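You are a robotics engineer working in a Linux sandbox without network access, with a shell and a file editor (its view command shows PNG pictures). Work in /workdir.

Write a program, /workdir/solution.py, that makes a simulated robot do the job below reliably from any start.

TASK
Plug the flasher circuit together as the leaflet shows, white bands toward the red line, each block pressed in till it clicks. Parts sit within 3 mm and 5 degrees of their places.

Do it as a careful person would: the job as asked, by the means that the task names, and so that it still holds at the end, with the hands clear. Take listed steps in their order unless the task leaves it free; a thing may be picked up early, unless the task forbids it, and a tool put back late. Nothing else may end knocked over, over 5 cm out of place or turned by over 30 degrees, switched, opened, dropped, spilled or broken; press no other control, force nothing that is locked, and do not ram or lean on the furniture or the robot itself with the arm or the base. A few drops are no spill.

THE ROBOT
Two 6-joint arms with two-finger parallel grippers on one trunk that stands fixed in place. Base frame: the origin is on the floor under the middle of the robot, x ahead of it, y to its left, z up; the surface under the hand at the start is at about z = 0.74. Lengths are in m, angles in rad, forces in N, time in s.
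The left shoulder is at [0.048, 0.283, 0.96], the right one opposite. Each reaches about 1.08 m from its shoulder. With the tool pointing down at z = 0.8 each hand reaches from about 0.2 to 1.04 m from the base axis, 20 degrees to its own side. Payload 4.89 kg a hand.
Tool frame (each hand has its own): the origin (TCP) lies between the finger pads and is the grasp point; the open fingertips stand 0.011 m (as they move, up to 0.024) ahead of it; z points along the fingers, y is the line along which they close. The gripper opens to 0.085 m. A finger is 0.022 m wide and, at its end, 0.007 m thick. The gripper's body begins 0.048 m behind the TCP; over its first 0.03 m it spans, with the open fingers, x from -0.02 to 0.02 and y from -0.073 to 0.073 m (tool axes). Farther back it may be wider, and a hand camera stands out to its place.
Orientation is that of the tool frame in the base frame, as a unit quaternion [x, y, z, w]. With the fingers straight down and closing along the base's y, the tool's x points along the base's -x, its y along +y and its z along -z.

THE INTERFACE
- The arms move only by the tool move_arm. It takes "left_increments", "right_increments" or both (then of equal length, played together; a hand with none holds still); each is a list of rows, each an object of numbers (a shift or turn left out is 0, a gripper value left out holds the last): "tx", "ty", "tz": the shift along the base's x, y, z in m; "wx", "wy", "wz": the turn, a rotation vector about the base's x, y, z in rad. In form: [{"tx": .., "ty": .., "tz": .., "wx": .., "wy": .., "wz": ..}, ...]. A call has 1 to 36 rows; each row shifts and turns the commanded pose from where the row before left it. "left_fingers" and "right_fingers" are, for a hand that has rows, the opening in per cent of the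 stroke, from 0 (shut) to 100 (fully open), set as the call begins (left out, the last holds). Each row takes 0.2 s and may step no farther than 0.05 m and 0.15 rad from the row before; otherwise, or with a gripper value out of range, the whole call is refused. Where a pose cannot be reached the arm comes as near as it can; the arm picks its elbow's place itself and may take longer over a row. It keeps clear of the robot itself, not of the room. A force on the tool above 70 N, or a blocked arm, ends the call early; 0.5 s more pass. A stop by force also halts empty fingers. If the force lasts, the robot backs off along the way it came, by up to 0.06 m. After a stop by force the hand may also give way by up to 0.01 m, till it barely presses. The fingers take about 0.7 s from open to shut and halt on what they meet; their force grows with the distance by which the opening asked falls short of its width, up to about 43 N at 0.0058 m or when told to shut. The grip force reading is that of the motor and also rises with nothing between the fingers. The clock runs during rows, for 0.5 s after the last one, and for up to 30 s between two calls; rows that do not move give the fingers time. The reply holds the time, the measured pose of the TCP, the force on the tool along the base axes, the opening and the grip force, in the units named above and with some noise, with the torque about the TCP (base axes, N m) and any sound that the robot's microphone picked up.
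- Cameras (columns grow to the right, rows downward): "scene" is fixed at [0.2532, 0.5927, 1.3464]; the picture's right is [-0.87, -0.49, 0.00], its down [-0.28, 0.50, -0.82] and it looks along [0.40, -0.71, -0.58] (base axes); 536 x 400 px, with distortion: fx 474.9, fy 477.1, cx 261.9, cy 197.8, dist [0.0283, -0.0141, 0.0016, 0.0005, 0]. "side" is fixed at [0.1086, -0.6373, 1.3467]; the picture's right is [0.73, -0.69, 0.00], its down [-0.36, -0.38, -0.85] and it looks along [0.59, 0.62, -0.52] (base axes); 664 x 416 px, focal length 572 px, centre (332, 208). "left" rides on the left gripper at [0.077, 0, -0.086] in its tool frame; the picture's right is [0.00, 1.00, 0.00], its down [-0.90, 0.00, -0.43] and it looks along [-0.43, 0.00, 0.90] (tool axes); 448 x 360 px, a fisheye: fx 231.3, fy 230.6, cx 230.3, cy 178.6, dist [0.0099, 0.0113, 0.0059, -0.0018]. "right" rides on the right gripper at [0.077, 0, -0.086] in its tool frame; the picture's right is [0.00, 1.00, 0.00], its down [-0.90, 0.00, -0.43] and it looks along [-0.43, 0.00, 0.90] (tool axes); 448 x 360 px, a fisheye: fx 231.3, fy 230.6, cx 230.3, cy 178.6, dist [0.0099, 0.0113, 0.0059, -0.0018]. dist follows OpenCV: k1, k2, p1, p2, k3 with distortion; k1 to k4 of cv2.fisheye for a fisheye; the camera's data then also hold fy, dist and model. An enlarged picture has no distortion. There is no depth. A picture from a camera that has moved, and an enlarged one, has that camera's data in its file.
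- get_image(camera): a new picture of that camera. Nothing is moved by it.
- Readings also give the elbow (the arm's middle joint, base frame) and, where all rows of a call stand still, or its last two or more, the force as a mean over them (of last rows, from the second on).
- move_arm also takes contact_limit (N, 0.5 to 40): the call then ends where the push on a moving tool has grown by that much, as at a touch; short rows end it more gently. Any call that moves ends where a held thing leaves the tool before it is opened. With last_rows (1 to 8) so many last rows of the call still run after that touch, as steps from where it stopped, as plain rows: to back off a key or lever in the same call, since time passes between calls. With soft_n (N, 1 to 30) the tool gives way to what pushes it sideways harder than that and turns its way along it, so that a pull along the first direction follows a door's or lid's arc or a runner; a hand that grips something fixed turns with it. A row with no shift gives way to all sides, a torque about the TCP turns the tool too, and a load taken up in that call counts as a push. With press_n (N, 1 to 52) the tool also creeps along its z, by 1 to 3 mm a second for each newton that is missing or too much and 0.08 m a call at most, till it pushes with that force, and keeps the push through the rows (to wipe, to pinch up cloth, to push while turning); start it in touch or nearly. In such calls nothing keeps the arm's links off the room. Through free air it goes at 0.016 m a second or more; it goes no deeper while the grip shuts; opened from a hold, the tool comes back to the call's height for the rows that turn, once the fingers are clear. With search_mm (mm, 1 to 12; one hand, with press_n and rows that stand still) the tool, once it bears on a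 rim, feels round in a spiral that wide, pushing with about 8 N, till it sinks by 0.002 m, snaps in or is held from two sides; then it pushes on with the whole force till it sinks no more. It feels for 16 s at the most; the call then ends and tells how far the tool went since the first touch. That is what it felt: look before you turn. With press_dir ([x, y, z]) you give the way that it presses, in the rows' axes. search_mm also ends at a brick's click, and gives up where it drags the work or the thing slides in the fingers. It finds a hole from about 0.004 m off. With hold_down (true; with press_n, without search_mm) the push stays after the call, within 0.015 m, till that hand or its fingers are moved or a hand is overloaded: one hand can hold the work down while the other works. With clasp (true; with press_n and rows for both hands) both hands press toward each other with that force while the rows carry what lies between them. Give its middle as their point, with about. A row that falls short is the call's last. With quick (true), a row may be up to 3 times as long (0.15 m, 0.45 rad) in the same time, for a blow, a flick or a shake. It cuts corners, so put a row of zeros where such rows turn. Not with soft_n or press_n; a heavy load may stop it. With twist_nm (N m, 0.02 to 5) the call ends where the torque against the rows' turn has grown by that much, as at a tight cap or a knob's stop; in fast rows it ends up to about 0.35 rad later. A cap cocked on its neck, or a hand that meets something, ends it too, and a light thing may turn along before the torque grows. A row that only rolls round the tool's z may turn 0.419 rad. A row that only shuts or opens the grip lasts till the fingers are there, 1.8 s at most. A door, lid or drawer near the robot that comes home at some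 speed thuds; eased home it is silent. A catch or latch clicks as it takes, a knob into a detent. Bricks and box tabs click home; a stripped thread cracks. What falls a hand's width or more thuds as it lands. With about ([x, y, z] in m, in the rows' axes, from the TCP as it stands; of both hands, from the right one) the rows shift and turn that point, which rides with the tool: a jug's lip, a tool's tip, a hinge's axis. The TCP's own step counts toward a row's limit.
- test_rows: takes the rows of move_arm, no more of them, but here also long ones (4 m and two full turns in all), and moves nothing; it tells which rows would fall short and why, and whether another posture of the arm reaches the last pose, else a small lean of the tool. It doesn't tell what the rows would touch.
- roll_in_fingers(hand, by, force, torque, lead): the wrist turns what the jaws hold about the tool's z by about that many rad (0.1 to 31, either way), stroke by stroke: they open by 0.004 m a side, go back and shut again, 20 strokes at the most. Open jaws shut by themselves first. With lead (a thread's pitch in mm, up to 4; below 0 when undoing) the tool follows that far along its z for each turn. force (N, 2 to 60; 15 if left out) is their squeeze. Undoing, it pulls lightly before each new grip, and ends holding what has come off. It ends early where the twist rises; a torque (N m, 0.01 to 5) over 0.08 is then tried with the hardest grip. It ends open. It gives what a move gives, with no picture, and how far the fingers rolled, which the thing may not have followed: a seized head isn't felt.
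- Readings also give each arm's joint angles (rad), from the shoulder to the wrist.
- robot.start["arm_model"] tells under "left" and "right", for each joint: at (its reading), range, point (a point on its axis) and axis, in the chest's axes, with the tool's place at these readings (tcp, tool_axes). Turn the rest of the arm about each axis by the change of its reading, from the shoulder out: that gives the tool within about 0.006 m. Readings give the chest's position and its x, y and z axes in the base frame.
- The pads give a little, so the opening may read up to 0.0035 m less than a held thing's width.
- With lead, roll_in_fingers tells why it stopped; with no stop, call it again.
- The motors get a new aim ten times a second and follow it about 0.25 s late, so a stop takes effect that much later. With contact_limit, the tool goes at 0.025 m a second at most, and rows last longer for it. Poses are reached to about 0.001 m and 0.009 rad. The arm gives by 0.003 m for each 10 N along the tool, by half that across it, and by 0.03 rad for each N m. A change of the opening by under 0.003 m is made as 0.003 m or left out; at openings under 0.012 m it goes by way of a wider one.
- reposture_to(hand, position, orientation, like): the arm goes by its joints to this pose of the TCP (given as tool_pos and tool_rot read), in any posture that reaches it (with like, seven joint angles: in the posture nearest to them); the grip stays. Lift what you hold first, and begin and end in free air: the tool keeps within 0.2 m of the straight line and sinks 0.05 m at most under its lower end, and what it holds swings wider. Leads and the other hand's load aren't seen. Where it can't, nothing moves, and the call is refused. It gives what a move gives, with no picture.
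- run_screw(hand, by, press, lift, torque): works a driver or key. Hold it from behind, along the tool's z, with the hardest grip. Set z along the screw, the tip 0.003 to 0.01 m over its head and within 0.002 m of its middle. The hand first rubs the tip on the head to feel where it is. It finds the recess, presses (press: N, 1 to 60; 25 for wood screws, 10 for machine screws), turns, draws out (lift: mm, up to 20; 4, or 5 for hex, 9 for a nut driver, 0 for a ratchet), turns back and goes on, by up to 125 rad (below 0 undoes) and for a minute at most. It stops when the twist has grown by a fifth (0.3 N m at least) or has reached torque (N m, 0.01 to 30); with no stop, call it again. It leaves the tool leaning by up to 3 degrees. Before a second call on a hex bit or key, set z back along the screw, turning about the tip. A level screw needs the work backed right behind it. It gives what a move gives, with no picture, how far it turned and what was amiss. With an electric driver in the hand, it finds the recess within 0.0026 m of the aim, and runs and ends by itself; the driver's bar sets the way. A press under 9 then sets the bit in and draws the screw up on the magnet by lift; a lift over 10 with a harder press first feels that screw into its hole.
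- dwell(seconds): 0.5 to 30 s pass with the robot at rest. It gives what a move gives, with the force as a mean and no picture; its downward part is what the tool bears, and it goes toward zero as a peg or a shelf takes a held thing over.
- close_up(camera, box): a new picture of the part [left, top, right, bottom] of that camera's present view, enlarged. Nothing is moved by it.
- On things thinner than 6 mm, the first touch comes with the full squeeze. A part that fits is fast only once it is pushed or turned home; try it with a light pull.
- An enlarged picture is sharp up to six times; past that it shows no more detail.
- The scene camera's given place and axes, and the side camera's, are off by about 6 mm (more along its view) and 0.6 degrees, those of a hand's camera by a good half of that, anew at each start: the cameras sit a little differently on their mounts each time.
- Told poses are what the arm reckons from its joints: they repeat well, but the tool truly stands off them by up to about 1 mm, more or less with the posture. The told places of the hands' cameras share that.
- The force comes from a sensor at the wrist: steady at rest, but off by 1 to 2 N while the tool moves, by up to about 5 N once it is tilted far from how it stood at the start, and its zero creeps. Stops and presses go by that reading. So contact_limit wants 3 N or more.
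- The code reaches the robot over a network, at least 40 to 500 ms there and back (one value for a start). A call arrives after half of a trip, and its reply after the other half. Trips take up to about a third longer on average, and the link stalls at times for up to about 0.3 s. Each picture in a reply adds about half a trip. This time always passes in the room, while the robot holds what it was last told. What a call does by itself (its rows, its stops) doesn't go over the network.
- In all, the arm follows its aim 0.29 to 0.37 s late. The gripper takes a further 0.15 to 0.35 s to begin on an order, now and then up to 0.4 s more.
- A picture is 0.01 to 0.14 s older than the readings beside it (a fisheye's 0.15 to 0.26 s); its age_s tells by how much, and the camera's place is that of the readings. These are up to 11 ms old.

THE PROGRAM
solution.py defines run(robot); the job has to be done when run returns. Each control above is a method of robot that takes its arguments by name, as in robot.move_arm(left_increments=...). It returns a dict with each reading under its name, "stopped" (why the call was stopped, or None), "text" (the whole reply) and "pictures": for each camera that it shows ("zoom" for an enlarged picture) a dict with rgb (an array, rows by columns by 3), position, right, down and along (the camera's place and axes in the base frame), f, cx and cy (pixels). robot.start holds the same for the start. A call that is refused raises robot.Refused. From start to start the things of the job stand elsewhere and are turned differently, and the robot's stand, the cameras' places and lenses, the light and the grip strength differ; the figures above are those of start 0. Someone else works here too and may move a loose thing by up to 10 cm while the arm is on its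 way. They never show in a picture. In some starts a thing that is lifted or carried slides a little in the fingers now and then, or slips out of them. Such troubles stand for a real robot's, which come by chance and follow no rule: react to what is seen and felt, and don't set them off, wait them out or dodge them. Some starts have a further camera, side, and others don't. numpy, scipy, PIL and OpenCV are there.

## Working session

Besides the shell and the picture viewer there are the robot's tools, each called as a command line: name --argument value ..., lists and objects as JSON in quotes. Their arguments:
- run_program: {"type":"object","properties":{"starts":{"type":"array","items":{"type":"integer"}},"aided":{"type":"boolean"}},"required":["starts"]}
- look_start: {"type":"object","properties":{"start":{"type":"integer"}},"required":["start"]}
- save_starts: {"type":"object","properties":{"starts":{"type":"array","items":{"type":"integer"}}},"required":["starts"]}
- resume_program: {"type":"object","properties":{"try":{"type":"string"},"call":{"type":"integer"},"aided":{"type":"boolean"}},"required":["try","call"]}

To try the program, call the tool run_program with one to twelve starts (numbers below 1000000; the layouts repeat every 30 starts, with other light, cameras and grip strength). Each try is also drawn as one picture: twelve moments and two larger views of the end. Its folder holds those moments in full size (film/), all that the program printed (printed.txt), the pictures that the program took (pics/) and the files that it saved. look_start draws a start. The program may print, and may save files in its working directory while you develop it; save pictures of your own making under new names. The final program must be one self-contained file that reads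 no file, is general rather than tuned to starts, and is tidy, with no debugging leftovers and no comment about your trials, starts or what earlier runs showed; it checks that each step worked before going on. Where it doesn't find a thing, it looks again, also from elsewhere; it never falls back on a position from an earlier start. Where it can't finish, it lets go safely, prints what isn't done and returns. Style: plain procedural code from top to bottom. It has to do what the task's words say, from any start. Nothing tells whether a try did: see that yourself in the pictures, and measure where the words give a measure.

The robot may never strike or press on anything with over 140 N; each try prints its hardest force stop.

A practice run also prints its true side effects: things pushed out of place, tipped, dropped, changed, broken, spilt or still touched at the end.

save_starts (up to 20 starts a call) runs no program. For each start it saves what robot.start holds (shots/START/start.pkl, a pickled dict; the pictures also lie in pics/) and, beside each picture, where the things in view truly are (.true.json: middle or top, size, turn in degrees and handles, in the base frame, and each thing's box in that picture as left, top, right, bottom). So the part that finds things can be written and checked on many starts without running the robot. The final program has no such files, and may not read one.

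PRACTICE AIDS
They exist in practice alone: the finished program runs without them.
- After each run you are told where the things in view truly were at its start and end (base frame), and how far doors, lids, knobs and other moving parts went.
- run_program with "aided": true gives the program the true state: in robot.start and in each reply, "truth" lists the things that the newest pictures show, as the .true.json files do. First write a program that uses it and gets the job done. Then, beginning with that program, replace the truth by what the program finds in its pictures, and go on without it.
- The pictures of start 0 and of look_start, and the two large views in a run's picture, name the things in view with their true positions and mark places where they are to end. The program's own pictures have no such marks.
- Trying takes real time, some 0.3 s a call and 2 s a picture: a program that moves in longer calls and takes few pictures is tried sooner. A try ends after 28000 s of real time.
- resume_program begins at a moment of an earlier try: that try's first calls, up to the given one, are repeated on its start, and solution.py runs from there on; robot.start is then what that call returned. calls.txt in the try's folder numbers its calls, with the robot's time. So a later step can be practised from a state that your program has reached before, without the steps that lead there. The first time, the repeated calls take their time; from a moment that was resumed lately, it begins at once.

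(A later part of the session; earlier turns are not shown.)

run_program --starts '[43,47,56,49,37,31,32,36,38,40,46,48]'

```text
start 43: the program ran to its end; ended at 1268 s after 598 calls; force stops 0; side effects: none; picture: runs/015_start43/film.png
truly, at the start (base frame, m): plug-in panel middle [0.617, 0.06, 0.759], turned -90.0 degrees; blue resistor block middle [0.689, 0.246, 0.749], turned -115.0 degrees; capacitor block middle [0.823, 0.309, 0.749], turned 84.0 degrees; lamp block middle [0.578, 0.399, 0.749], turned -5.0 degrees; transistor block middle [0.681, 0.34, 0.749], turned -87.0 degrees; yellow resistor block middle [0.728, 0.31, 0.749], turned 177.0 degrees; yellow resistor block middle [0.443, -0.085, 0.749], turned -139.0 degrees; transistor block middle [0.52, -0.278, 0.749], turned -98.0 degrees; lamp block middle [0.474, -0.2, 0.749], turned 12.0 degrees; capacitor block middle [0.741, -0.223, 0.749], turned 121.0 degrees; blue resistor block middle [0.692, -0.125, 0.749], turned 112.0 degrees; purple resistor block middle [0.562, -0.232, 0.765], turned -90.0 degrees; block holder middle [0.597, -0.18, 0.748], turned -90.0 degrees; purple resistor block middle [0.632, 0.3, 0.765], turned -90.0 degrees; block holder middle [0.597, 0.3, 0.748], turned -90.0 degrees; leaflet middle [0.86, 0.055, 0.873], turned -87.0 degrees
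truly, at the end (base frame, m): plug-in panel middle [0.616, 0.06, 0.759], turned -90.0 degrees; blue resistor block middle [0.676, 0.03, 0.773], turned 91.0 degrees; capacitor block middle [0.596, 0.001, 0.774], turned 91.0 degrees; lamp block middle [0.631, -0.03, 0.775], turned -89.0 degrees; transistor block middle [0.559, -0.031, 0.773], turned -89.0 degrees; yellow resistor block middle [0.677, -0.03, 0.773], turned 91.0 degrees; yellow resistor block middle [0.676, 0.15, 0.773], turned -90.0 degrees; transistor block middle [0.558, 0.149, 0.773], turned -90.0 degrees; lamp block middle [0.63, 0.15, 0.775], turned -90.0 degrees; capacitor block middle [0.596, 0.117, 0.774], turned -90.0 degrees; blue resistor block middle [0.676, 0.09, 0.773], turned -90.0 degrees; solder spool middle [0.607, -0.565, 0.755], turned -90.0 degrees; stepper motor box middle [0.527, -0.655, 0.764], turned -86.0 degrees; yellow test lead middle [0.505, 0.635, 0.743]; yellow banana plug middle [0.6, 0.609, 0.746], turned -90.0 degrees; purple resistor block middle [0.632, 0.3, 0.765], turned -90.0 degrees
All blocks are plugged in.
real 1711 cpu 99 calls 598 {'get_image': 106, 'move_arm': 1261, 'close_up': 194}

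start 47: the program ran to its end; ended at 1153 s after 655 calls; force stops 0; side effects: none; picture: runs/015_start47/film.png
truly, at the start (base frame, m): plug-in panel middle [0.667, -0.04, 0.759], turned -90.0 degrees; blue resistor block middle [0.771, 0.165, 0.749], turned -21.0 degrees; capacitor block middle [0.717, 0.323, 0.749], turned -114.0 degrees; lamp block middle [0.845, 0.282, 0.749], turned -171.0 degrees; transistor block middle [0.501, 0.107, 0.749], turned 163.0 degrees; yellow resistor block middle [0.519, 0.28, 0.749], turned 55.0 degrees; yellow resistor block middle [0.521, -0.261, 0.749], turned 137.0 degrees; transistor block middle [0.6, -0.404, 0.749], turned 94.0 degrees; lamp block middle [0.763, -0.312, 0.749], turned -126.0 degrees; capacitor block middle [0.774, -0.377, 0.749], turned -175.0 degrees; blue resistor block middle [0.491, -0.127, 0.749], turned -63.0 degrees; purple resistor block middle [0.682, 0.2, 0.765], turned -90.0 degrees; block holder middle [0.647, 0.2, 0.748], turned -90.0 degrees; purple resistor block middle [0.612, -0.332, 0.765], turned -90.0 degrees; block holder middle [0.647, -0.28, 0.748], turned -90.0 degrees; yellow banana plug middle [0.65, 0.509, 0.746], turned -90.0 degrees
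truly, at the end (base frame, m): plug-in panel middle [0.667, -0.04, 0.759], turned -90.0 degrees; blue resistor block middle [0.727, -0.07, 0.773], turned -90.0 degrees; capacitor block middle [0.647, -0.098, 0.774], turned -90.0 degrees; lamp block middle [0.681, -0.13, 0.775], turned -90.0 degrees; transistor block middle [0.609, 0.05, 0.773], turned -90.0 degrees; yellow resistor block middle [0.727, -0.13, 0.773], turned 91.0 degrees; yellow resistor block middle [0.727, 0.05, 0.773], turned -90.0 degrees; transistor block middle [0.609, -0.13, 0.773], turned -90.0 degrees; lamp block middle [0.681, 0.05, 0.775], turned -90.0 degrees; capacitor block middle [0.647, 0.018, 0.774], turned -90.0 degrees; blue resistor block middle [0.727, -0.01, 0.773], turned -90.0 degrees; yellow test lead middle [0.554, 0.535, 0.743]; yellow banana plug middle [0.65, 0.509, 0.746], turned -90.0 degrees; purple resistor block middle [0.612, -0.332, 0.765], turned -90.0 degrees; yellow banana plug middle [0.65, 0.561, 0.746], turned -90.0 degrees; solder spool middle [0.657, -0.665, 0.755], turned -90.0 degrees
All blocks are plugged in.
real 1640 cpu 114 calls 655 {'get_image': 107, 'move_arm': 1195, 'close_up': 172}

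start 56: the program ran to its end; ended at 1478 s after 825 calls; force stops 0; side effects: none; picture: runs/015_start56/film.png
truly, at the start (base frame, m): plug-in panel middle [0.627, 0.02, 0.759], turned -90.0 degrees; blue resistor block middle [0.715, 0.209, 0.749], turned -146.0 degrees; capacitor block middle [0.454, 0.0, 0.749], turned -6.0 degrees; lamp block middle [0.566, 0.382, 0.749], turned -39.0 degrees; transistor block middle [0.721, 0.378, 0.749], turned 173.0 degrees; yellow resistor block middle [0.481, 0.227, 0.749], turned 177.0 degrees; yellow resistor block middle [0.448, 0.107, 0.749], turned -31.0 degrees; transistor block middle [0.715, -0.163, 0.749], turned 26.0 degrees; lamp block middle [0.456, -0.319, 0.749], turned -151.0 degrees; capacitor block middle [0.811, -0.32, 0.749], turned -34.0 degrees; blue resistor block middle [0.753, -0.234, 0.749], turned 37.0 degrees; purple resistor block middle [0.562, -0.282, 0.765], turned -90.0 degrees; purple resistor block middle [0.632, 0.25, 0.765], turned -90.0 degrees; block holder middle [0.597, 0.25, 0.748], turned -90.0 degrees; block holder middle [0.597, -0.23, 0.748], turned -90.0 degrees; leaflet middle [0.869, 0.048, 0.873], turned -88.0 degrees
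truly, at the end (base frame, m): plug-in panel middle [0.626, 0.02, 0.759], turned -90.0 degrees; blue resistor block middle [0.686, -0.01, 0.773], turned 90.0 degrees; capacitor block middle [0.606, 0.078, 0.774], turned -90.0 degrees; lamp block middle [0.64, -0.07, 0.775], turned -90.0 degrees; transistor block middle [0.568, -0.07, 0.773], turned -90.0 degrees; yellow resistor block middle [0.687, 0.11, 0.773], turned 90.0 degrees; yellow resistor block middle [0.686, -0.07, 0.773], turned 90.0 degrees; transistor block middle [0.569, 0.11, 0.773], turned -90.0 degrees; lamp block middle [0.641, 0.11, 0.775], turned -90.0 degrees; capacitor block middle [0.606, -0.038, 0.774], turned -90.0 degrees; blue resistor block middle [0.686, 0.05, 0.773], turned -91.0 degrees; yellow test lead middle [0.505, 0.585, 0.743]; yellow banana plug middle [0.6, 0.559, 0.746], turned -90.0 degrees; solder spool middle [0.607, -0.615, 0.755], turned -90.0 degrees; yellow banana plug middle [0.6, 0.611, 0.746], turned -90.0 degrees; purple resistor block middle [0.562, -0.282, 0.765], turned -90.0 degrees
All blocks are plugged in.
real 2025 cpu 219 calls 825 {'get_image': 166, 'move_arm': 1410, 'close_up': 181}

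start 49: the program ran to its end; ended at 1034 s after 561 calls; force stops 0; side effects: none; picture: runs/015_start49/film.png
truly, at the start (base frame, m): plug-in panel middle [0.625, 0.071, 0.759], turned -93.0 degrees; blue resistor block middle [0.586, 0.424, 0.749], turned -167.0 degrees; capacitor block middle [0.798, 0.365, 0.749], turned 34.0 degrees; lamp block middle [0.707, 0.264, 0.749], turned -108.0 degrees; transistor block middle [0.458, 0.436, 0.749], turned 82.0 degrees; yellow resistor block middle [0.632, 0.248, 0.765], turned -90.0 degrees; yellow resistor block middle [0.696, -0.271, 0.749], turned 25.0 degrees; transistor block middle [0.669, -0.128, 0.749], turned -20.0 degrees; lamp block middle [0.611, -0.28, 0.749], turned 41.0 degrees; capacitor block middle [0.529, -0.281, 0.749], turned -106.0 degrees; blue resistor block middle [0.474, -0.114, 0.749], turned -37.0 degrees; purple resistor block middle [0.632, 0.3, 0.765], turned -90.0 degrees; block holder middle [0.597, 0.3, 0.748], turned -90.0 degrees; purple resistor block middle [0.518, -0.22, 0.765], turned -96.0 degrees; block holder middle [0.558, -0.172, 0.748], turned -96.0 degrees; yellow banana plug middle [0.6, 0.609, 0.746], turned -90.0 degrees
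truly, at the end (base frame, m): plug-in panel middle [0.625, 0.069, 0.759], turned -93.0 degrees; blue resistor block middle [0.683, 0.035, 0.773], turned 87.0 degrees; capacitor block middle [0.602, 0.012, 0.774], turned 87.0 degrees; lamp block middle [0.634, -0.022, 0.775], turned -93.0 degrees; transistor block middle [0.562, -0.018, 0.773], turned -93.0 degrees; yellow resistor block middle [0.69, 0.155, 0.773], turned -93.0 degrees; yellow resistor block middle [0.68, -0.025, 0.773], turned -93.0 degrees; transistor block middle [0.572, 0.162, 0.773], turned -93.0 degrees; lamp block middle [0.644, 0.158, 0.775], turned -94.0 degrees; capacitor block middle [0.608, 0.128, 0.774], turned -94.0 degrees; blue resistor block middle [0.686, 0.095, 0.773], turned -94.0 degrees; solder spool middle [0.607, -0.565, 0.755], turned -90.0 degrees; stepper motor box middle [0.527, -0.655, 0.764], turned -86.0 degrees; yellow test lead middle [0.505, 0.635, 0.743]; yellow banana plug middle [0.6, 0.609, 0.746], turned -90.0 degrees; purple resistor block middle [0.632, 0.3, 0.765], turned -90.0 degrees
All blocks are plugged in.
real 1528 cpu 81 calls 561 {'get_image': 91, 'move_arm': 1145, 'close_up': 164}

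start 37: the program ran to its end; ended at 1076 s after 546 calls; force stops 0; side effects: none; picture: runs/015_start37/film.png
truly, at the start (base frame, m): plug-in panel middle [0.568, -0.009, 0.759], turned -10.0 degrees; blue resistor block middle [0.468, 0.221, 0.749], turned -11.0 degrees; capacitor block middle [0.473, 0.161, 0.749], turned -68.0 degrees; lamp block middle [0.508, 0.411, 0.749], turned 23.0 degrees; transistor block middle [0.721, 0.176, 0.749], turned -32.0 degrees; yellow resistor block middle [0.662, 0.388, 0.749], turned 137.0 degrees; yellow resistor block middle [0.729, -0.17, 0.749], turned -4.0 degrees; transistor block middle [0.714, -0.304, 0.749], turned 47.0 degrees; lamp block middle [0.681, -0.223, 0.749], turned 102.0 degrees; capacitor block middle [0.493, -0.253, 0.749], turned 84.0 degrees; blue resistor block middle [0.784, -0.276, 0.749], turned 114.0 degrees; purple resistor block middle [0.562, -0.282, 0.765], turned -90.0 degrees; purple resistor block middle [0.632, 0.25, 0.765], turned -90.0 degrees; block holder middle [0.597, 0.25, 0.748], turned -90.0 degrees; block holder middle [0.597, -0.23, 0.748], turned -90.0 degrees; solder spool middle [0.607, -0.615, 0.755], turned -90.0 degrees
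truly, at the end (base frame, m): plug-in panel middle [0.567, -0.01, 0.759], turned -10.0 degrees; blue resistor block middle [0.607, 0.044, 0.773], turned 170.0 degrees; capacitor block middle [0.62, -0.04, 0.774], turned -10.0 degrees; lamp block middle [0.658, -0.013, 0.775], turned -10.0 degrees; transistor block middle [0.645, -0.083, 0.773], turned -10.0 degrees; yellow resistor block middle [0.666, 0.033, 0.773], turned 170.0 degrees; yellow resistor block middle [0.489, 0.065, 0.773], turned -10.0 degrees; transistor block middle [0.468, -0.051, 0.773], turned -10.0 degrees; lamp block middle [0.481, 0.02, 0.775], turned -10.0 degrees; capacitor block middle [0.506, -0.019, 0.774], turned 170.0 degrees; blue resistor block middle [0.548, 0.054, 0.773], turned -10.0 degrees; yellow test lead middle [0.504, 0.585, 0.743]; yellow banana plug middle [0.6, 0.559, 0.746], turned -90.0 degrees; solder spool middle [0.607, -0.615, 0.755], turned -90.0 degrees; yellow banana plug middle [0.6, 0.611, 0.746], turned -90.0 degrees; purple resistor block middle [0.562, -0.282, 0.765], turned -90.0 degrees
All blocks are plugged in.
real 1545 cpu 68 calls 546 {'get_image': 87, 'move_arm': 1180, 'close_up': 156}

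start 31: the program ran to its end; ended at 1042 s after 536 calls; force stops 0; side effects: none; picture: runs/015_start31/film.png
truly, at the start (base frame, m): plug-in panel middle [0.634, -0.002, 0.759], turned -88.0 degrees; blue resistor block middle [0.467, 0.192, 0.749], turned -89.0 degrees; capacitor block middle [0.464, 0.282, 0.749], turned -24.0 degrees; lamp block middle [0.72, 0.192, 0.749], turned 172.0 degrees; transistor block middle [0.495, 0.34, 0.749], turned 168.0 degrees; yellow resistor block middle [0.802, 0.307, 0.749], turned -85.0 degrees; yellow resistor block middle [0.757, -0.359, 0.749], turned -112.0 degrees; transistor block middle [0.721, -0.221, 0.749], turned 67.0 degrees; lamp block middle [0.448, -0.015, 0.749], turned 127.0 degrees; capacitor block middle [0.531, -0.324, 0.749], turned 34.0 degrees; blue resistor block middle [0.783, -0.285, 0.749], turned -10.0 degrees; purple resistor block middle [0.632, 0.25, 0.765], turned -90.0 degrees; block holder middle [0.597, 0.25, 0.748], turned -90.0 degrees; purple resistor block middle [0.562, -0.282, 0.765], turned -90.0 degrees; block holder middle [0.597, -0.23, 0.748], turned -90.0 degrees; leaflet middle [0.865, 0.009, 0.873], turned -91.0 degrees
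truly, at the end (base frame, m): plug-in panel middle [0.633, -0.002, 0.759], turned -88.0 degrees; blue resistor block middle [0.694, -0.03, 0.773], turned 92.0 degrees; capacitor block middle [0.615, -0.061, 0.774], turned -88.0 degrees; lamp block middle [0.65, -0.092, 0.775], turned -88.0 degrees; transistor block middle [0.578, -0.094, 0.773], turned -88.0 degrees; yellow resistor block middle [0.696, -0.09, 0.773], turned 92.0 degrees; yellow resistor block middle [0.69, 0.09, 0.773], turned -88.0 degrees; transistor block middle [0.572, 0.086, 0.773], turned -88.0 degrees; lamp block middle [0.644, 0.088, 0.775], turned -88.0 degrees; capacitor block middle [0.611, 0.055, 0.774], turned 92.0 degrees; blue resistor block middle [0.692, 0.03, 0.773], turned -89.0 degrees; yellow test lead middle [0.505, 0.585, 0.743]; yellow banana plug middle [0.6, 0.559, 0.746], turned -90.0 degrees; solder spool middle [0.607, -0.615, 0.755], turned -90.0 degrees; yellow banana plug middle [0.6, 0.611, 0.746], turned -90.0 degrees; purple resistor block middle [0.562, -0.282, 0.765], turned -90.0 degrees
All blocks are plugged in.
real 1516 cpu 67 calls 536 {'get_image': 84, 'move_arm': 1169, 'close_up': 155}

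start 32: the program ran to its end; ended at 987 s after 531 calls; force stops 0; side effects: none; picture: runs/015_start32/film.png
truly, at the start (base frame, m): plug-in panel middle [0.671, -0.006, 0.759], turned -90.0 degrees; blue resistor block middle [0.496, 0.269, 0.749], turned 93.0 degrees; capacitor block middle [0.637, 0.426, 0.749], turned -122.0 degrees; lamp block middle [0.742, 0.382, 0.749], turned -8.0 degrees; transistor block middle [0.56, 0.403, 0.749], turned -121.0 degrees; yellow resistor block middle [0.51, 0.193, 0.749], turned 141.0 degrees; yellow resistor block middle [0.521, -0.053, 0.749], turned -26.0 degrees; transistor block middle [0.743, -0.319, 0.749], turned -94.0 degrees; lamp block middle [0.613, -0.339, 0.749], turned 106.0 degrees; capacitor block middle [0.797, -0.236, 0.749], turned -110.0 degrees; blue resistor block middle [0.508, -0.178, 0.749], turned -3.0 degrees; purple resistor block middle [0.682, 0.25, 0.765], turned -90.0 degrees; block holder middle [0.647, 0.25, 0.748], turned -90.0 degrees; purple resistor block middle [0.612, -0.282, 0.765], turned -90.0 degrees; yellow banana plug middle [0.65, 0.559, 0.746], turned -90.0 degrees; block holder middle [0.647, -0.23, 0.748], turned -90.0 degrees
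truly, at the end (base frame, m): plug-in panel middle [0.669, -0.006, 0.759], turned -89.0 degrees; blue resistor block middle [0.729, -0.035, 0.773], turned 91.0 degrees; capacitor block middle [0.65, -0.064, 0.774], turned -89.0 degrees; lamp block middle [0.684, -0.096, 0.775], turned -89.0 degrees; transistor block middle [0.612, -0.097, 0.773], turned -90.0 degrees; yellow resistor block middle [0.73, -0.095, 0.773], turned 91.0 degrees; yellow resistor block middle [0.728, 0.085, 0.773], turned -89.0 degrees; transistor block middle [0.61, 0.083, 0.773], turned -90.0 degrees; lamp block middle [0.682, 0.084, 0.775], turned -89.0 degrees; capacitor block middle [0.648, 0.052, 0.774], turned 91.0 degrees; blue resistor block middle [0.729, 0.025, 0.773], turned -89.0 degrees; yellow test lead middle [0.555, 0.585, 0.743]; yellow banana plug middle [0.65, 0.559, 0.746], turned -90.0 degrees; solder spool middle [0.657, -0.615, 0.755], turned -90.0 degrees; yellow banana plug middle [0.65, 0.611, 0.746], turned -90.0 degrees; purple resistor block middle [0.612, -0.282, 0.765], turned -90.0 degrees
All blocks are plugged in.
real 1476 cpu 71 calls 531 {'get_image': 88, 'move_arm': 1099, 'close_up': 177}

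start 36: the program ran to its end; ended at 954 s after 537 calls; force stops 0; side effects: none; picture: runs/015_start36/film.png
truly, at the start (base frame, m): plug-in panel middle [0.684, -0.045, 0.759], turned -94.0 degrees; blue resistor block middle [0.499, 0.023, 0.749], turned -44.0 degrees; capacitor block middle [0.498, 0.304, 0.749], turned 70.0 degrees; lamp block middle [0.511, 0.137, 0.749], turned 107.0 degrees; transistor block middle [0.781, 0.241, 0.749], turned -69.0 degrees; yellow resistor block middle [0.794, 0.308, 0.749], turned -156.0 degrees; yellow resistor block middle [0.518, -0.072, 0.749], turned -124.0 degrees; transistor block middle [0.518, -0.21, 0.749], turned -26.0 degrees; lamp block middle [0.511, -0.141, 0.749], turned -140.0 degrees; capacitor block middle [0.642, -0.397, 0.749], turned -113.0 degrees; blue resistor block middle [0.78, -0.292, 0.749], turned 60.0 degrees; purple resistor block middle [0.682, 0.2, 0.765], turned -90.0 degrees; block holder middle [0.647, 0.2, 0.748], turned -90.0 degrees; purple resistor block middle [0.612, -0.332, 0.765], turned -90.0 degrees; block holder middle [0.647, -0.28, 0.748], turned -90.0 degrees; yellow banana plug middle [0.65, 0.509, 0.746], turned -90.0 degrees
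truly, at the end (base frame, m): plug-in panel middle [0.683, -0.045, 0.759], turned -94.0 degrees; blue resistor block middle [0.741, -0.08, 0.773], turned 85.0 degrees; capacitor block middle [0.659, -0.102, 0.774], turned 85.0 degrees; lamp block middle [0.69, -0.136, 0.775], turned -94.0 degrees; transistor block middle [0.618, -0.131, 0.773], turned -94.0 degrees; yellow resistor block middle [0.736, -0.14, 0.773], turned 86.0 degrees; yellow resistor block middle [0.75, 0.04, 0.773], turned -94.0 degrees; transistor block middle [0.633, 0.049, 0.773], turned -95.0 degrees; lamp block middle [0.704, 0.043, 0.775], turned -94.0 degrees; capacitor block middle [0.668, 0.014, 0.774], turned -94.0 degrees; blue resistor block middle [0.745, -0.02, 0.773], turned -95.0 degrees; purple resistor block middle [0.612, -0.332, 0.765], turned -90.0 degrees; solder spool middle [0.657, -0.665, 0.755], turned -90.0 degrees; block holder middle [0.647, -0.28, 0.748], turned -90.0 degrees; stepper motor box middle [0.577, -0.755, 0.764], turned -86.0 degrees; block holder middle [0.647, 0.2, 0.748], turned -90.0 degrees
All blocks are plugged in.
real 1439 cpu 63 calls 537 {'get_image': 92, 'move_arm': 1093, 'close_up': 168}

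start 38: the program ran to its end; ended at 1130 s after 561 calls; force stops 0; side effects: none; picture: runs/015_start38/film.png
truly, at the start (base frame, m): plug-in panel middle [0.623, 0.101, 0.759], turned -89.0 degrees; blue resistor block middle [0.445, 0.408, 0.749], turned -168.0 degrees; capacitor block middle [0.728, 0.276, 0.749], turned -77.0 degrees; lamp block middle [0.605, 0.458, 0.749], turned 147.0 degrees; transistor block middle [0.455, 0.168, 0.749], turned -37.0 degrees; yellow resistor block middle [0.478, 0.291, 0.749], turned 119.0 degrees; yellow resistor block middle [0.477, -0.203, 0.749], turned 29.0 degrees; transistor block middle [0.47, -0.131, 0.749], turned 112.0 degrees; lamp block middle [0.625, -0.234, 0.749], turned -10.0 degrees; capacitor block middle [0.716, -0.212, 0.749], turned 59.0 degrees; blue resistor block middle [0.73, -0.145, 0.749], turned 55.0 degrees; purple resistor block middle [0.632, 0.35, 0.765], turned -90.0 degrees; block holder middle [0.597, 0.35, 0.748], turned -90.0 degrees; purple resistor block middle [0.562, -0.182, 0.765], turned -90.0 degrees; block holder middle [0.597, -0.13, 0.748], turned -90.0 degrees; leaflet middle [0.871, 0.151, 0.873], turned -91.0 degrees
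truly, at the end (base frame, m): plug-in panel middle [0.621, 0.1, 0.759], turned -89.0 degrees; blue resistor block middle [0.681, 0.071, 0.773], turned 91.0 degrees; capacitor block middle [0.602, 0.041, 0.774], turned -89.0 degrees; lamp block middle [0.636, 0.01, 0.775], turned -89.0 degrees; transistor block middle [0.564, 0.009, 0.773], turned -89.0 degrees; yellow resistor block middle [0.682, 0.011, 0.773], turned 91.0 degrees; yellow resistor block middle [0.679, 0.191, 0.773], turned -89.0 degrees; transistor block middle [0.561, 0.189, 0.773], turned -89.0 degrees; lamp block middle [0.633, 0.19, 0.775], turned -89.0 degrees; capacitor block middle [0.6, 0.157, 0.774], turned 91.0 degrees; blue resistor block middle [0.68, 0.131, 0.773], turned -89.0 degrees; stepper motor box middle [0.527, -0.605, 0.764], turned -86.0 degrees; solder spool middle [0.607, -0.515, 0.755], turned -90.0 degrees; purple resistor block middle [0.632, 0.35, 0.765], turned -90.0 degrees; block holder middle [0.597, 0.35, 0.748], turned -90.0 degrees; jumper wire box middle [0.657, -0.605, 0.755], turned -86.0 degrees
All blocks are plugged in.
real 1604 cpu 76 calls 561 {'get_image': 96, 'move_arm': 1194, 'close_up': 188}

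start 40: the program ran to its end; ended at 1048 s after 540 calls; force stops 0; side effects: none; picture: runs/015_start40/film.png
truly, at the start (base frame, m): plug-in panel middle [0.617, 0.11, 0.759], turned -90.0 degrees; blue resistor block middle [0.502, 0.497, 0.749], turned 56.0 degrees; capacitor block middle [0.708, 0.382, 0.749], turned -45.0 degrees; lamp block middle [0.727, 0.283, 0.749], turned 157.0 degrees; transistor block middle [0.761, 0.464, 0.749], turned -80.0 degrees; yellow resistor block middle [0.458, 0.297, 0.749], turned 134.0 degrees; yellow resistor block middle [0.617, -0.236, 0.749], turned 117.0 degrees; transistor block middle [0.443, 0.184, 0.749], turned 100.0 degrees; lamp block middle [0.448, -0.015, 0.749], turned 115.0 degrees; capacitor block middle [0.461, 0.063, 0.749], turned 71.0 degrees; blue resistor block middle [0.457, -0.107, 0.749], turned -95.0 degrees; purple resistor block middle [0.632, 0.35, 0.765], turned -90.0 degrees; block holder middle [0.597, 0.35, 0.748], turned -90.0 degrees; purple resistor block middle [0.562, -0.182, 0.765], turned -90.0 degrees; block holder middle [0.597, -0.13, 0.748], turned -90.0 degrees; leaflet middle [0.872, 0.079, 0.873], turned -90.0 degrees
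truly, at the end (base frame, m): plug-in panel middle [0.616, 0.11, 0.759], turned -90.0 degrees; blue resistor block middle [0.676, 0.08, 0.773], turned 90.0 degrees; capacitor block middle [0.596, 0.052, 0.774], turned -90.0 degrees; lamp block middle [0.631, 0.02, 0.775], turned -90.0 degrees; transistor block middle [0.558, 0.2, 0.773], turned -90.0 degrees; yellow resistor block middle [0.677, 0.02, 0.773], turned 90.0 degrees; yellow resistor block middle [0.676, 0.2, 0.773], turned -90.0 degrees; transistor block middle [0.559, 0.02, 0.773], turned -90.0 degrees; lamp block middle [0.63, 0.2, 0.775], turned -90.0 degrees; capacitor block middle [0.596, 0.168, 0.774], turned 90.0 degrees; blue resistor block middle [0.676, 0.14, 0.773], turned -90.0 degrees; stepper motor box middle [0.527, -0.605, 0.764], turned -86.0 degrees; solder spool middle [0.607, -0.515, 0.755], turned -90.0 degrees; purple resistor block middle [0.632, 0.35, 0.765], turned -90.0 degrees; block holder middle [0.597, 0.35, 0.748], turned -90.0 degrees; jumper wire box middle [0.657, -0.605, 0.755], turned -86.0 degrees
All blocks are plugged in.
real 1516 cpu 71 calls 540 {'get_image': 99, 'move_arm': 1123, 'close_up': 180}

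start 46: the program ran to its end; ended at 1144 s after 548 calls; force stops 0; side effects: none; picture: runs/015_start46/film.png
truly, at the start (base frame, m): plug-in panel middle [0.681, -0.04, 0.759], turned -94.0 degrees; blue resistor block middle [0.51, 0.199, 0.749], turned -81.0 degrees; capacitor block middle [0.584, 0.361, 0.749], turned -89.0 degrees; lamp block middle [0.523, 0.002, 0.749], turned 78.0 degrees; transistor block middle [0.506, 0.113, 0.749], turned 13.0 degrees; yellow resistor block middle [0.491, -0.102, 0.749], turned -94.0 degrees; yellow resistor block middle [0.519, -0.214, 0.749], turned 151.0 degrees; transistor block middle [0.634, -0.41, 0.749], turned 76.0 degrees; lamp block middle [0.535, -0.309, 0.749], turned 90.0 degrees; capacitor block middle [0.761, -0.242, 0.749], turned 53.0 degrees; blue resistor block middle [0.809, -0.313, 0.749], turned 64.0 degrees; purple resistor block middle [0.612, -0.332, 0.765], turned -90.0 degrees; purple resistor block middle [0.682, 0.2, 0.765], turned -90.0 degrees; block holder middle [0.647, 0.2, 0.748], turned -90.0 degrees; block holder middle [0.647, -0.28, 0.748], turned -90.0 degrees; yellow banana plug middle [0.65, 0.509, 0.746], turned -90.0 degrees
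truly, at the end (base frame, m): plug-in panel middle [0.68, -0.041, 0.759], turned -94.0 degrees; blue resistor block middle [0.738, -0.075, 0.773], turned 86.0 degrees; capacitor block middle [0.656, -0.097, 0.774], turned 85.0 degrees; lamp block middle [0.687, -0.132, 0.775], turned -94.0 degrees; transistor block middle [0.616, -0.126, 0.773], turned -95.0 degrees; yellow resistor block middle [0.747, 0.044, 0.773], turned -95.0 degrees; yellow resistor block middle [0.733, -0.135, 0.773], turned -95.0 degrees; transistor block middle [0.629, 0.053, 0.773], turned -95.0 degrees; lamp block middle [0.701, 0.048, 0.775], turned -95.0 degrees; capacitor block middle [0.665, 0.018, 0.774], turned -95.0 degrees; blue resistor block middle [0.742, -0.015, 0.773], turned -94.0 degrees; yellow test lead middle [0.555, 0.535, 0.743]; yellow banana plug middle [0.65, 0.509, 0.746], turned -90.0 degrees; purple resistor block middle [0.612, -0.332, 0.765], turned -90.0 degrees; yellow banana plug middle [0.65, 0.561, 0.746], turned -90.0 degrees; solder spool middle [0.657, -0.665, 0.755], turned -90.0 degrees
All blocks are plugged in.
real 1607 cpu 73 calls 548 {'get_image': 107, 'move_arm': 1192, 'close_up': 196}

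start 48: the program ran to its end; ended at 1117 s after 649 calls; force stops 0; side effects: none; picture: runs/015_start48/film.png
truly, at the start (base frame, m): plug-in panel middle [0.692, -0.071, 0.759], turned 3.0 degrees; blue resistor block middle [0.779, 0.352, 0.749], turned -50.0 degrees; capacitor block middle [0.81, 0.158, 0.749], turned -44.0 degrees; lamp block middle [0.835, 0.256, 0.749], turned -151.0 degrees; transistor block middle [0.588, 0.34, 0.749], turned 84.0 degrees; yellow resistor block middle [0.553, 0.207, 0.749], turned -79.0 degrees; yellow resistor block middle [0.819, -0.374, 0.749], turned 152.0 degrees; transistor block middle [0.846, -0.301, 0.749], turned 163.0 degrees; lamp block middle [0.792, 0.071, 0.749], turned -70.0 degrees; capacitor block middle [0.587, -0.301, 0.749], turned 79.0 degrees; blue resistor block middle [0.596, -0.365, 0.749], turned -104.0 degrees; purple resistor block middle [0.662, -0.332, 0.765], turned -90.0 degrees; block holder middle [0.697, -0.28, 0.748], turned -90.0 degrees; purple resistor block middle [0.732, 0.2, 0.765], turned -90.0 degrees; block holder middle [0.697, 0.2, 0.748], turned -90.0 degrees
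truly, at the end (base frame, m): plug-in panel middle [0.691, -0.072, 0.759], turned 4.0 degrees; blue resistor block middle [0.658, -0.014, 0.773], turned 4.0 degrees; capacitor block middle [0.635, -0.096, 0.774], turned 3.0 degrees; lamp block middle [0.601, -0.064, 0.775], turned 3.0 degrees; transistor block middle [0.605, -0.135, 0.773], turned 4.0 degrees; yellow resistor block middle [0.598, -0.018, 0.773], turned 3.0 degrees; yellow resistor block middle [0.777, -0.006, 0.773], turned -176.0 degrees; transistor block middle [0.785, -0.124, 0.773], turned 4.0 degrees; lamp block middle [0.78, -0.052, 0.775], turned 3.0 degrees; capacitor block middle [0.751, -0.088, 0.774], turned -176.0 degrees; blue resistor block middle [0.718, -0.01, 0.773], turned -177.0 degrees; yellow test lead middle [0.605, 0.535, 0.743]; purple resistor block middle [0.662, -0.332, 0.765], turned -90.0 degrees; yellow banana plug middle [0.7, 0.509, 0.746], turned -90.0 degrees; yellow banana plug middle [0.7, 0.561, 0.746], turned -90.0 degrees; solder spool middle [0.707, -0.665, 0.755], turned -90.0 degrees
All blocks are plugged in.
real 1613 cpu 107 calls 649 {'get_image': 93, 'move_arm': 1193, 'close_up': 159}
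```

```bash
cd /workdir; ls; ls runs | tail -30; wc -l src/*.py; cat dev/sum.sh; cat dev/trace.py
```

```text
dev
pics
runs
shots
solution.py
src
src_013
start0
v
013_start12
013_start13
013_start14
013_start22
013_start28
013_start4
014_start35
014_start37
014_start39
014_start41
014_start43
014_start45
014_start47
014_start49
014_start50
014_start51
014_start53
014_start56
015_start31
015_start32
015_start36
015_start37
015_start38
015_start40
015_start43
015_start46
015_start47
015_start48
015_start49
015_start56
  493 src/10_base.py
   81 src/20_calib.py
  194 src/30_blocks.py
  215 src/40_survey.py
  160 src/50_plan.py
  251 src/60_handle.py
   62 src/70_main.py
 1456 total
#!/bin/bash
# unusual events of runs
for d in "$@"; do echo "== $d"; grep -v "identify\|panel True\|fit#.* ok \|PLUG True\|calibrate.*True\|find_panel True\|GRASP (.*'ends', \[0.0, 0.0, 18.5\], \(44\|50\).0\|GRASP (.*'top', \[0.0, 0.0, 17.5\], 30.0\|'press_n': 22.0, 'press_dir': \[0.0, 0.0, -1.0\]}.*snap\|PRESS True" $d/trace.txt | sed -e "s/'press_dir': \[0.0, 0.0, -1.0\]//" -e "s/\(survey\) .*\]/\1/" | cut -c1-${W:-150}; done
import pickle, time
_log={'fits':[], 'panels':[]}; _n=[0]; _J={}; _T={}
def _r(a,k=1,s=1e3): return np.round(np.asarray(a,float)*s,k).tolist()
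def _pk(v): return dict(v,rgb=v['rgb'].astype('u1'))
def _wrap(name,post):
    f=globals()[name]
    def g(*a,**k):
        r=f(*a,**k); post(r,*a,**k); return r
    globals()[name]=g
_out=open('trace.txt','w')
def _P(*a): print('[%d %.0f]'%(_n[0],_J['job']['reading']['time'] if 'job' in _J else 0),*a,file=_out,flush=True)
class _Robot:
    def __init__(s,r): s._r=r; s.start=r.start; s.Refused=r.Refused
    def __getattr__(s,n):
        f=getattr(s._r,n)
        def g(*a,**k):
            _n[0]+=1; t0=time.time(); r=f(*a,**k); _T[n]=_T.get(n,0)+time.time()-t0
            if n=='move_arm' and (r.get('stopped') or r.get('heard') or 'press_n' in k):
                h='left' if 'left_increments' in k else 'right'
                _P('  move',h,{x:y for x,y in k.items() if 'incr' not in x},r[h+'_tool_pos'],r[h+'_wrist_force'],r[h+'_gripper_width'],'heard',r.get('heard'),str(r.get('stopped'))[:110])
            return r
        return g
STATS,LAST,_cands=[],[],[]
_judge=judge_block
def judge_block(kind,pose,view,features,covers):
    r=_judge(kind,pose,view,features,covers); m=match_block(kind,pose,view,covers,0.8*MM); st=[0]
    if m is not None:
        hits=np.sum(m['weights']*np.exp(-(line_errors(m,pose)/(0.4*MM))**2)); v,so=(np.ravel(p) for p in read_features(kind,pose,view,features,covers))
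        c=v[so==(RED if kind=='lamp' else PAINT)]
        st=[r[0],hits,hits/EDGE_WEIGHTS[m['sorts']].sum(),c.mean() if len(c) else -1,v[so==PIN].mean() if (so==PIN).any() else -1]
    if _cands and _cands[-1][1] is pose: _cands[-1][0]+=r[0]
    else: _cands.append([r[0],pose,st])
    return r
def _fit(r,job,kind,views,poses,shifts,sigma,covers=()):
    import inspect as _i
    _cands.sort(key=lambda c:-c[0]); STATS[:]=_cands[0][2]; LAST[:]=[_cands[0][1],[c[0] for c in _cands]]; _cands.clear()
    who=_i.stack()[2].function
    _log['fits'].append(dict(n=_n[0],who=who,kind=kind,views=[_pk(v) for v in views[:1]],pose=LAST[0],ok=r is not None,guess=poses[len(poses)//2] if len(poses)>4 else poses[0],covers=covers))
    x=''
    if who in('pick_up','hand_over','is_seated'):
        d=np.linalg.inv(poses[0])@LAST[0]; x='d %s %s'%(_r(d[:3,3]),_r(rotvec(d),1,57.3))
    if who=='measure_held':
        hh=_i.stack()[2].frame.f_locals['holder']; d=np.linalg.inv(hh)@LAST[0]; R=d[:3,:3]@d[:3,:3].round().T; x='hold %s %s'%(_r(d[:3,3]),_r(rotvec(R),1,57.3) if abs(np.linalg.det(R)-1)<.01 else d[:3,:3].round(2).tolist())
    if who=='identify': x='%s up %s'%(_r(LAST[0][:3,3],0),_r(LAST[0][2,:3],2,1))
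    _P(' fit#%d'%(len(_log['fits'])-1),who,kind,views[0]['hand'],'ok' if r is not None else 'NO',_r(STATS,2,1),_r(LAST[1][:2],0,1),x)
_wrap('fit_block',_fit)
_wrap('start_job',lambda r,*a:_J.update(job=r))
_wrap('calibrate',lambda r,job,h:_P('calibrate',h,r,_r(job['panel'][:3,3]),_r(yaw_of(job['panel']),2,57.3)))
_wrap('find_panel',lambda r,job,*a:_P('find_panel',r,_r(job['panel'][:3,3])))
_wrap('survey',lambda r,job,*a:_P('survey',sorted(b['kind'] for b in job['blocks']),len(job['holders']),len(job['blocks']),round(job['front'],3),(_L:=job['furniture'].get('leaflet')) and (_r(to_base(_L[0],(5e-3-_L[1])*[1,0,1]),0).__str__().strip('[]'),_r(yaw_of(_L[0]),0,57.3))))
_wrap('choose_grasp',lambda r,*a:_P('GRASP',r and (r['kind'],r['hand'],r['style'],_r(r['hold'][:3,3]),_r(r['opening']))))
_wrap('choose_drag',lambda r,*a:_P('DRAG',r is not None and _r(r),_r(a[3][2,:3],2,1)))
_wrap('sight_panel',lambda r,job,*a:_P(' panel',r,round(_J.get('agree',0)),_J.get('vis'),_r(job['panel'][:3,3]),_r(yaw_of(job['panel']),2,57.3)))
_wrap('refine_panel',lambda r,view,*a,**k:_J.update(agree=r[1],vis=in_sight(view,to_base(r[0],panel_probes()[0]),k.get('covers',())).sum()))
for _f in('pick_up','hand_over','line_up','put_down','close_on'):
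    _wrap(_f,lambda r,job,*a,_f=_f:(_f in('put_down',) or not r) and _P(_f.upper(),r,[job['reading'][h+'_gripper_width'] for h in HANDS],[job['reading'][h+'_wrist_force'] for h in HANDS]))
_wrap('press_home',lambda r,job,load,seat:_P('PRESS',r,_r(held_pose(job,load)[:3,3]-(job['panel']@seat)[:3,3])))
_wrap('plug_in',lambda r,job,*a:_P('PLUG',r,list(job['plugged'])))
_wrap('move',lambda r,job,h,g,**k:r and 'furniture is' in r and _P('  FURNITURE',h,_r(g[:3,3])))
_wrap('travel',lambda r,job,h,g:r or _P('  TRAVEL False',h,_r(g[:3,3]),_r(tool(job,h)[:3,3])))
_wrap('inspect',lambda r,job,b:r is None and _P('INSPECT None',b['kind'],_r(b['pose'][:3,3])))
_run=run
def run(robot):
    t=time.time()
    try: _run(_Robot(robot))
    finally:
        _log['job']={k:v for k,v in _J['job'].items() if k not in('robot','blocks')}
        pickle.dump(_log,open('log.pkl','wb')); print('real',round(time.time()-t),'cpu',round(time.process_time()),'calls',_n[0],{k:round(v) for k,v in _T.items()})
```

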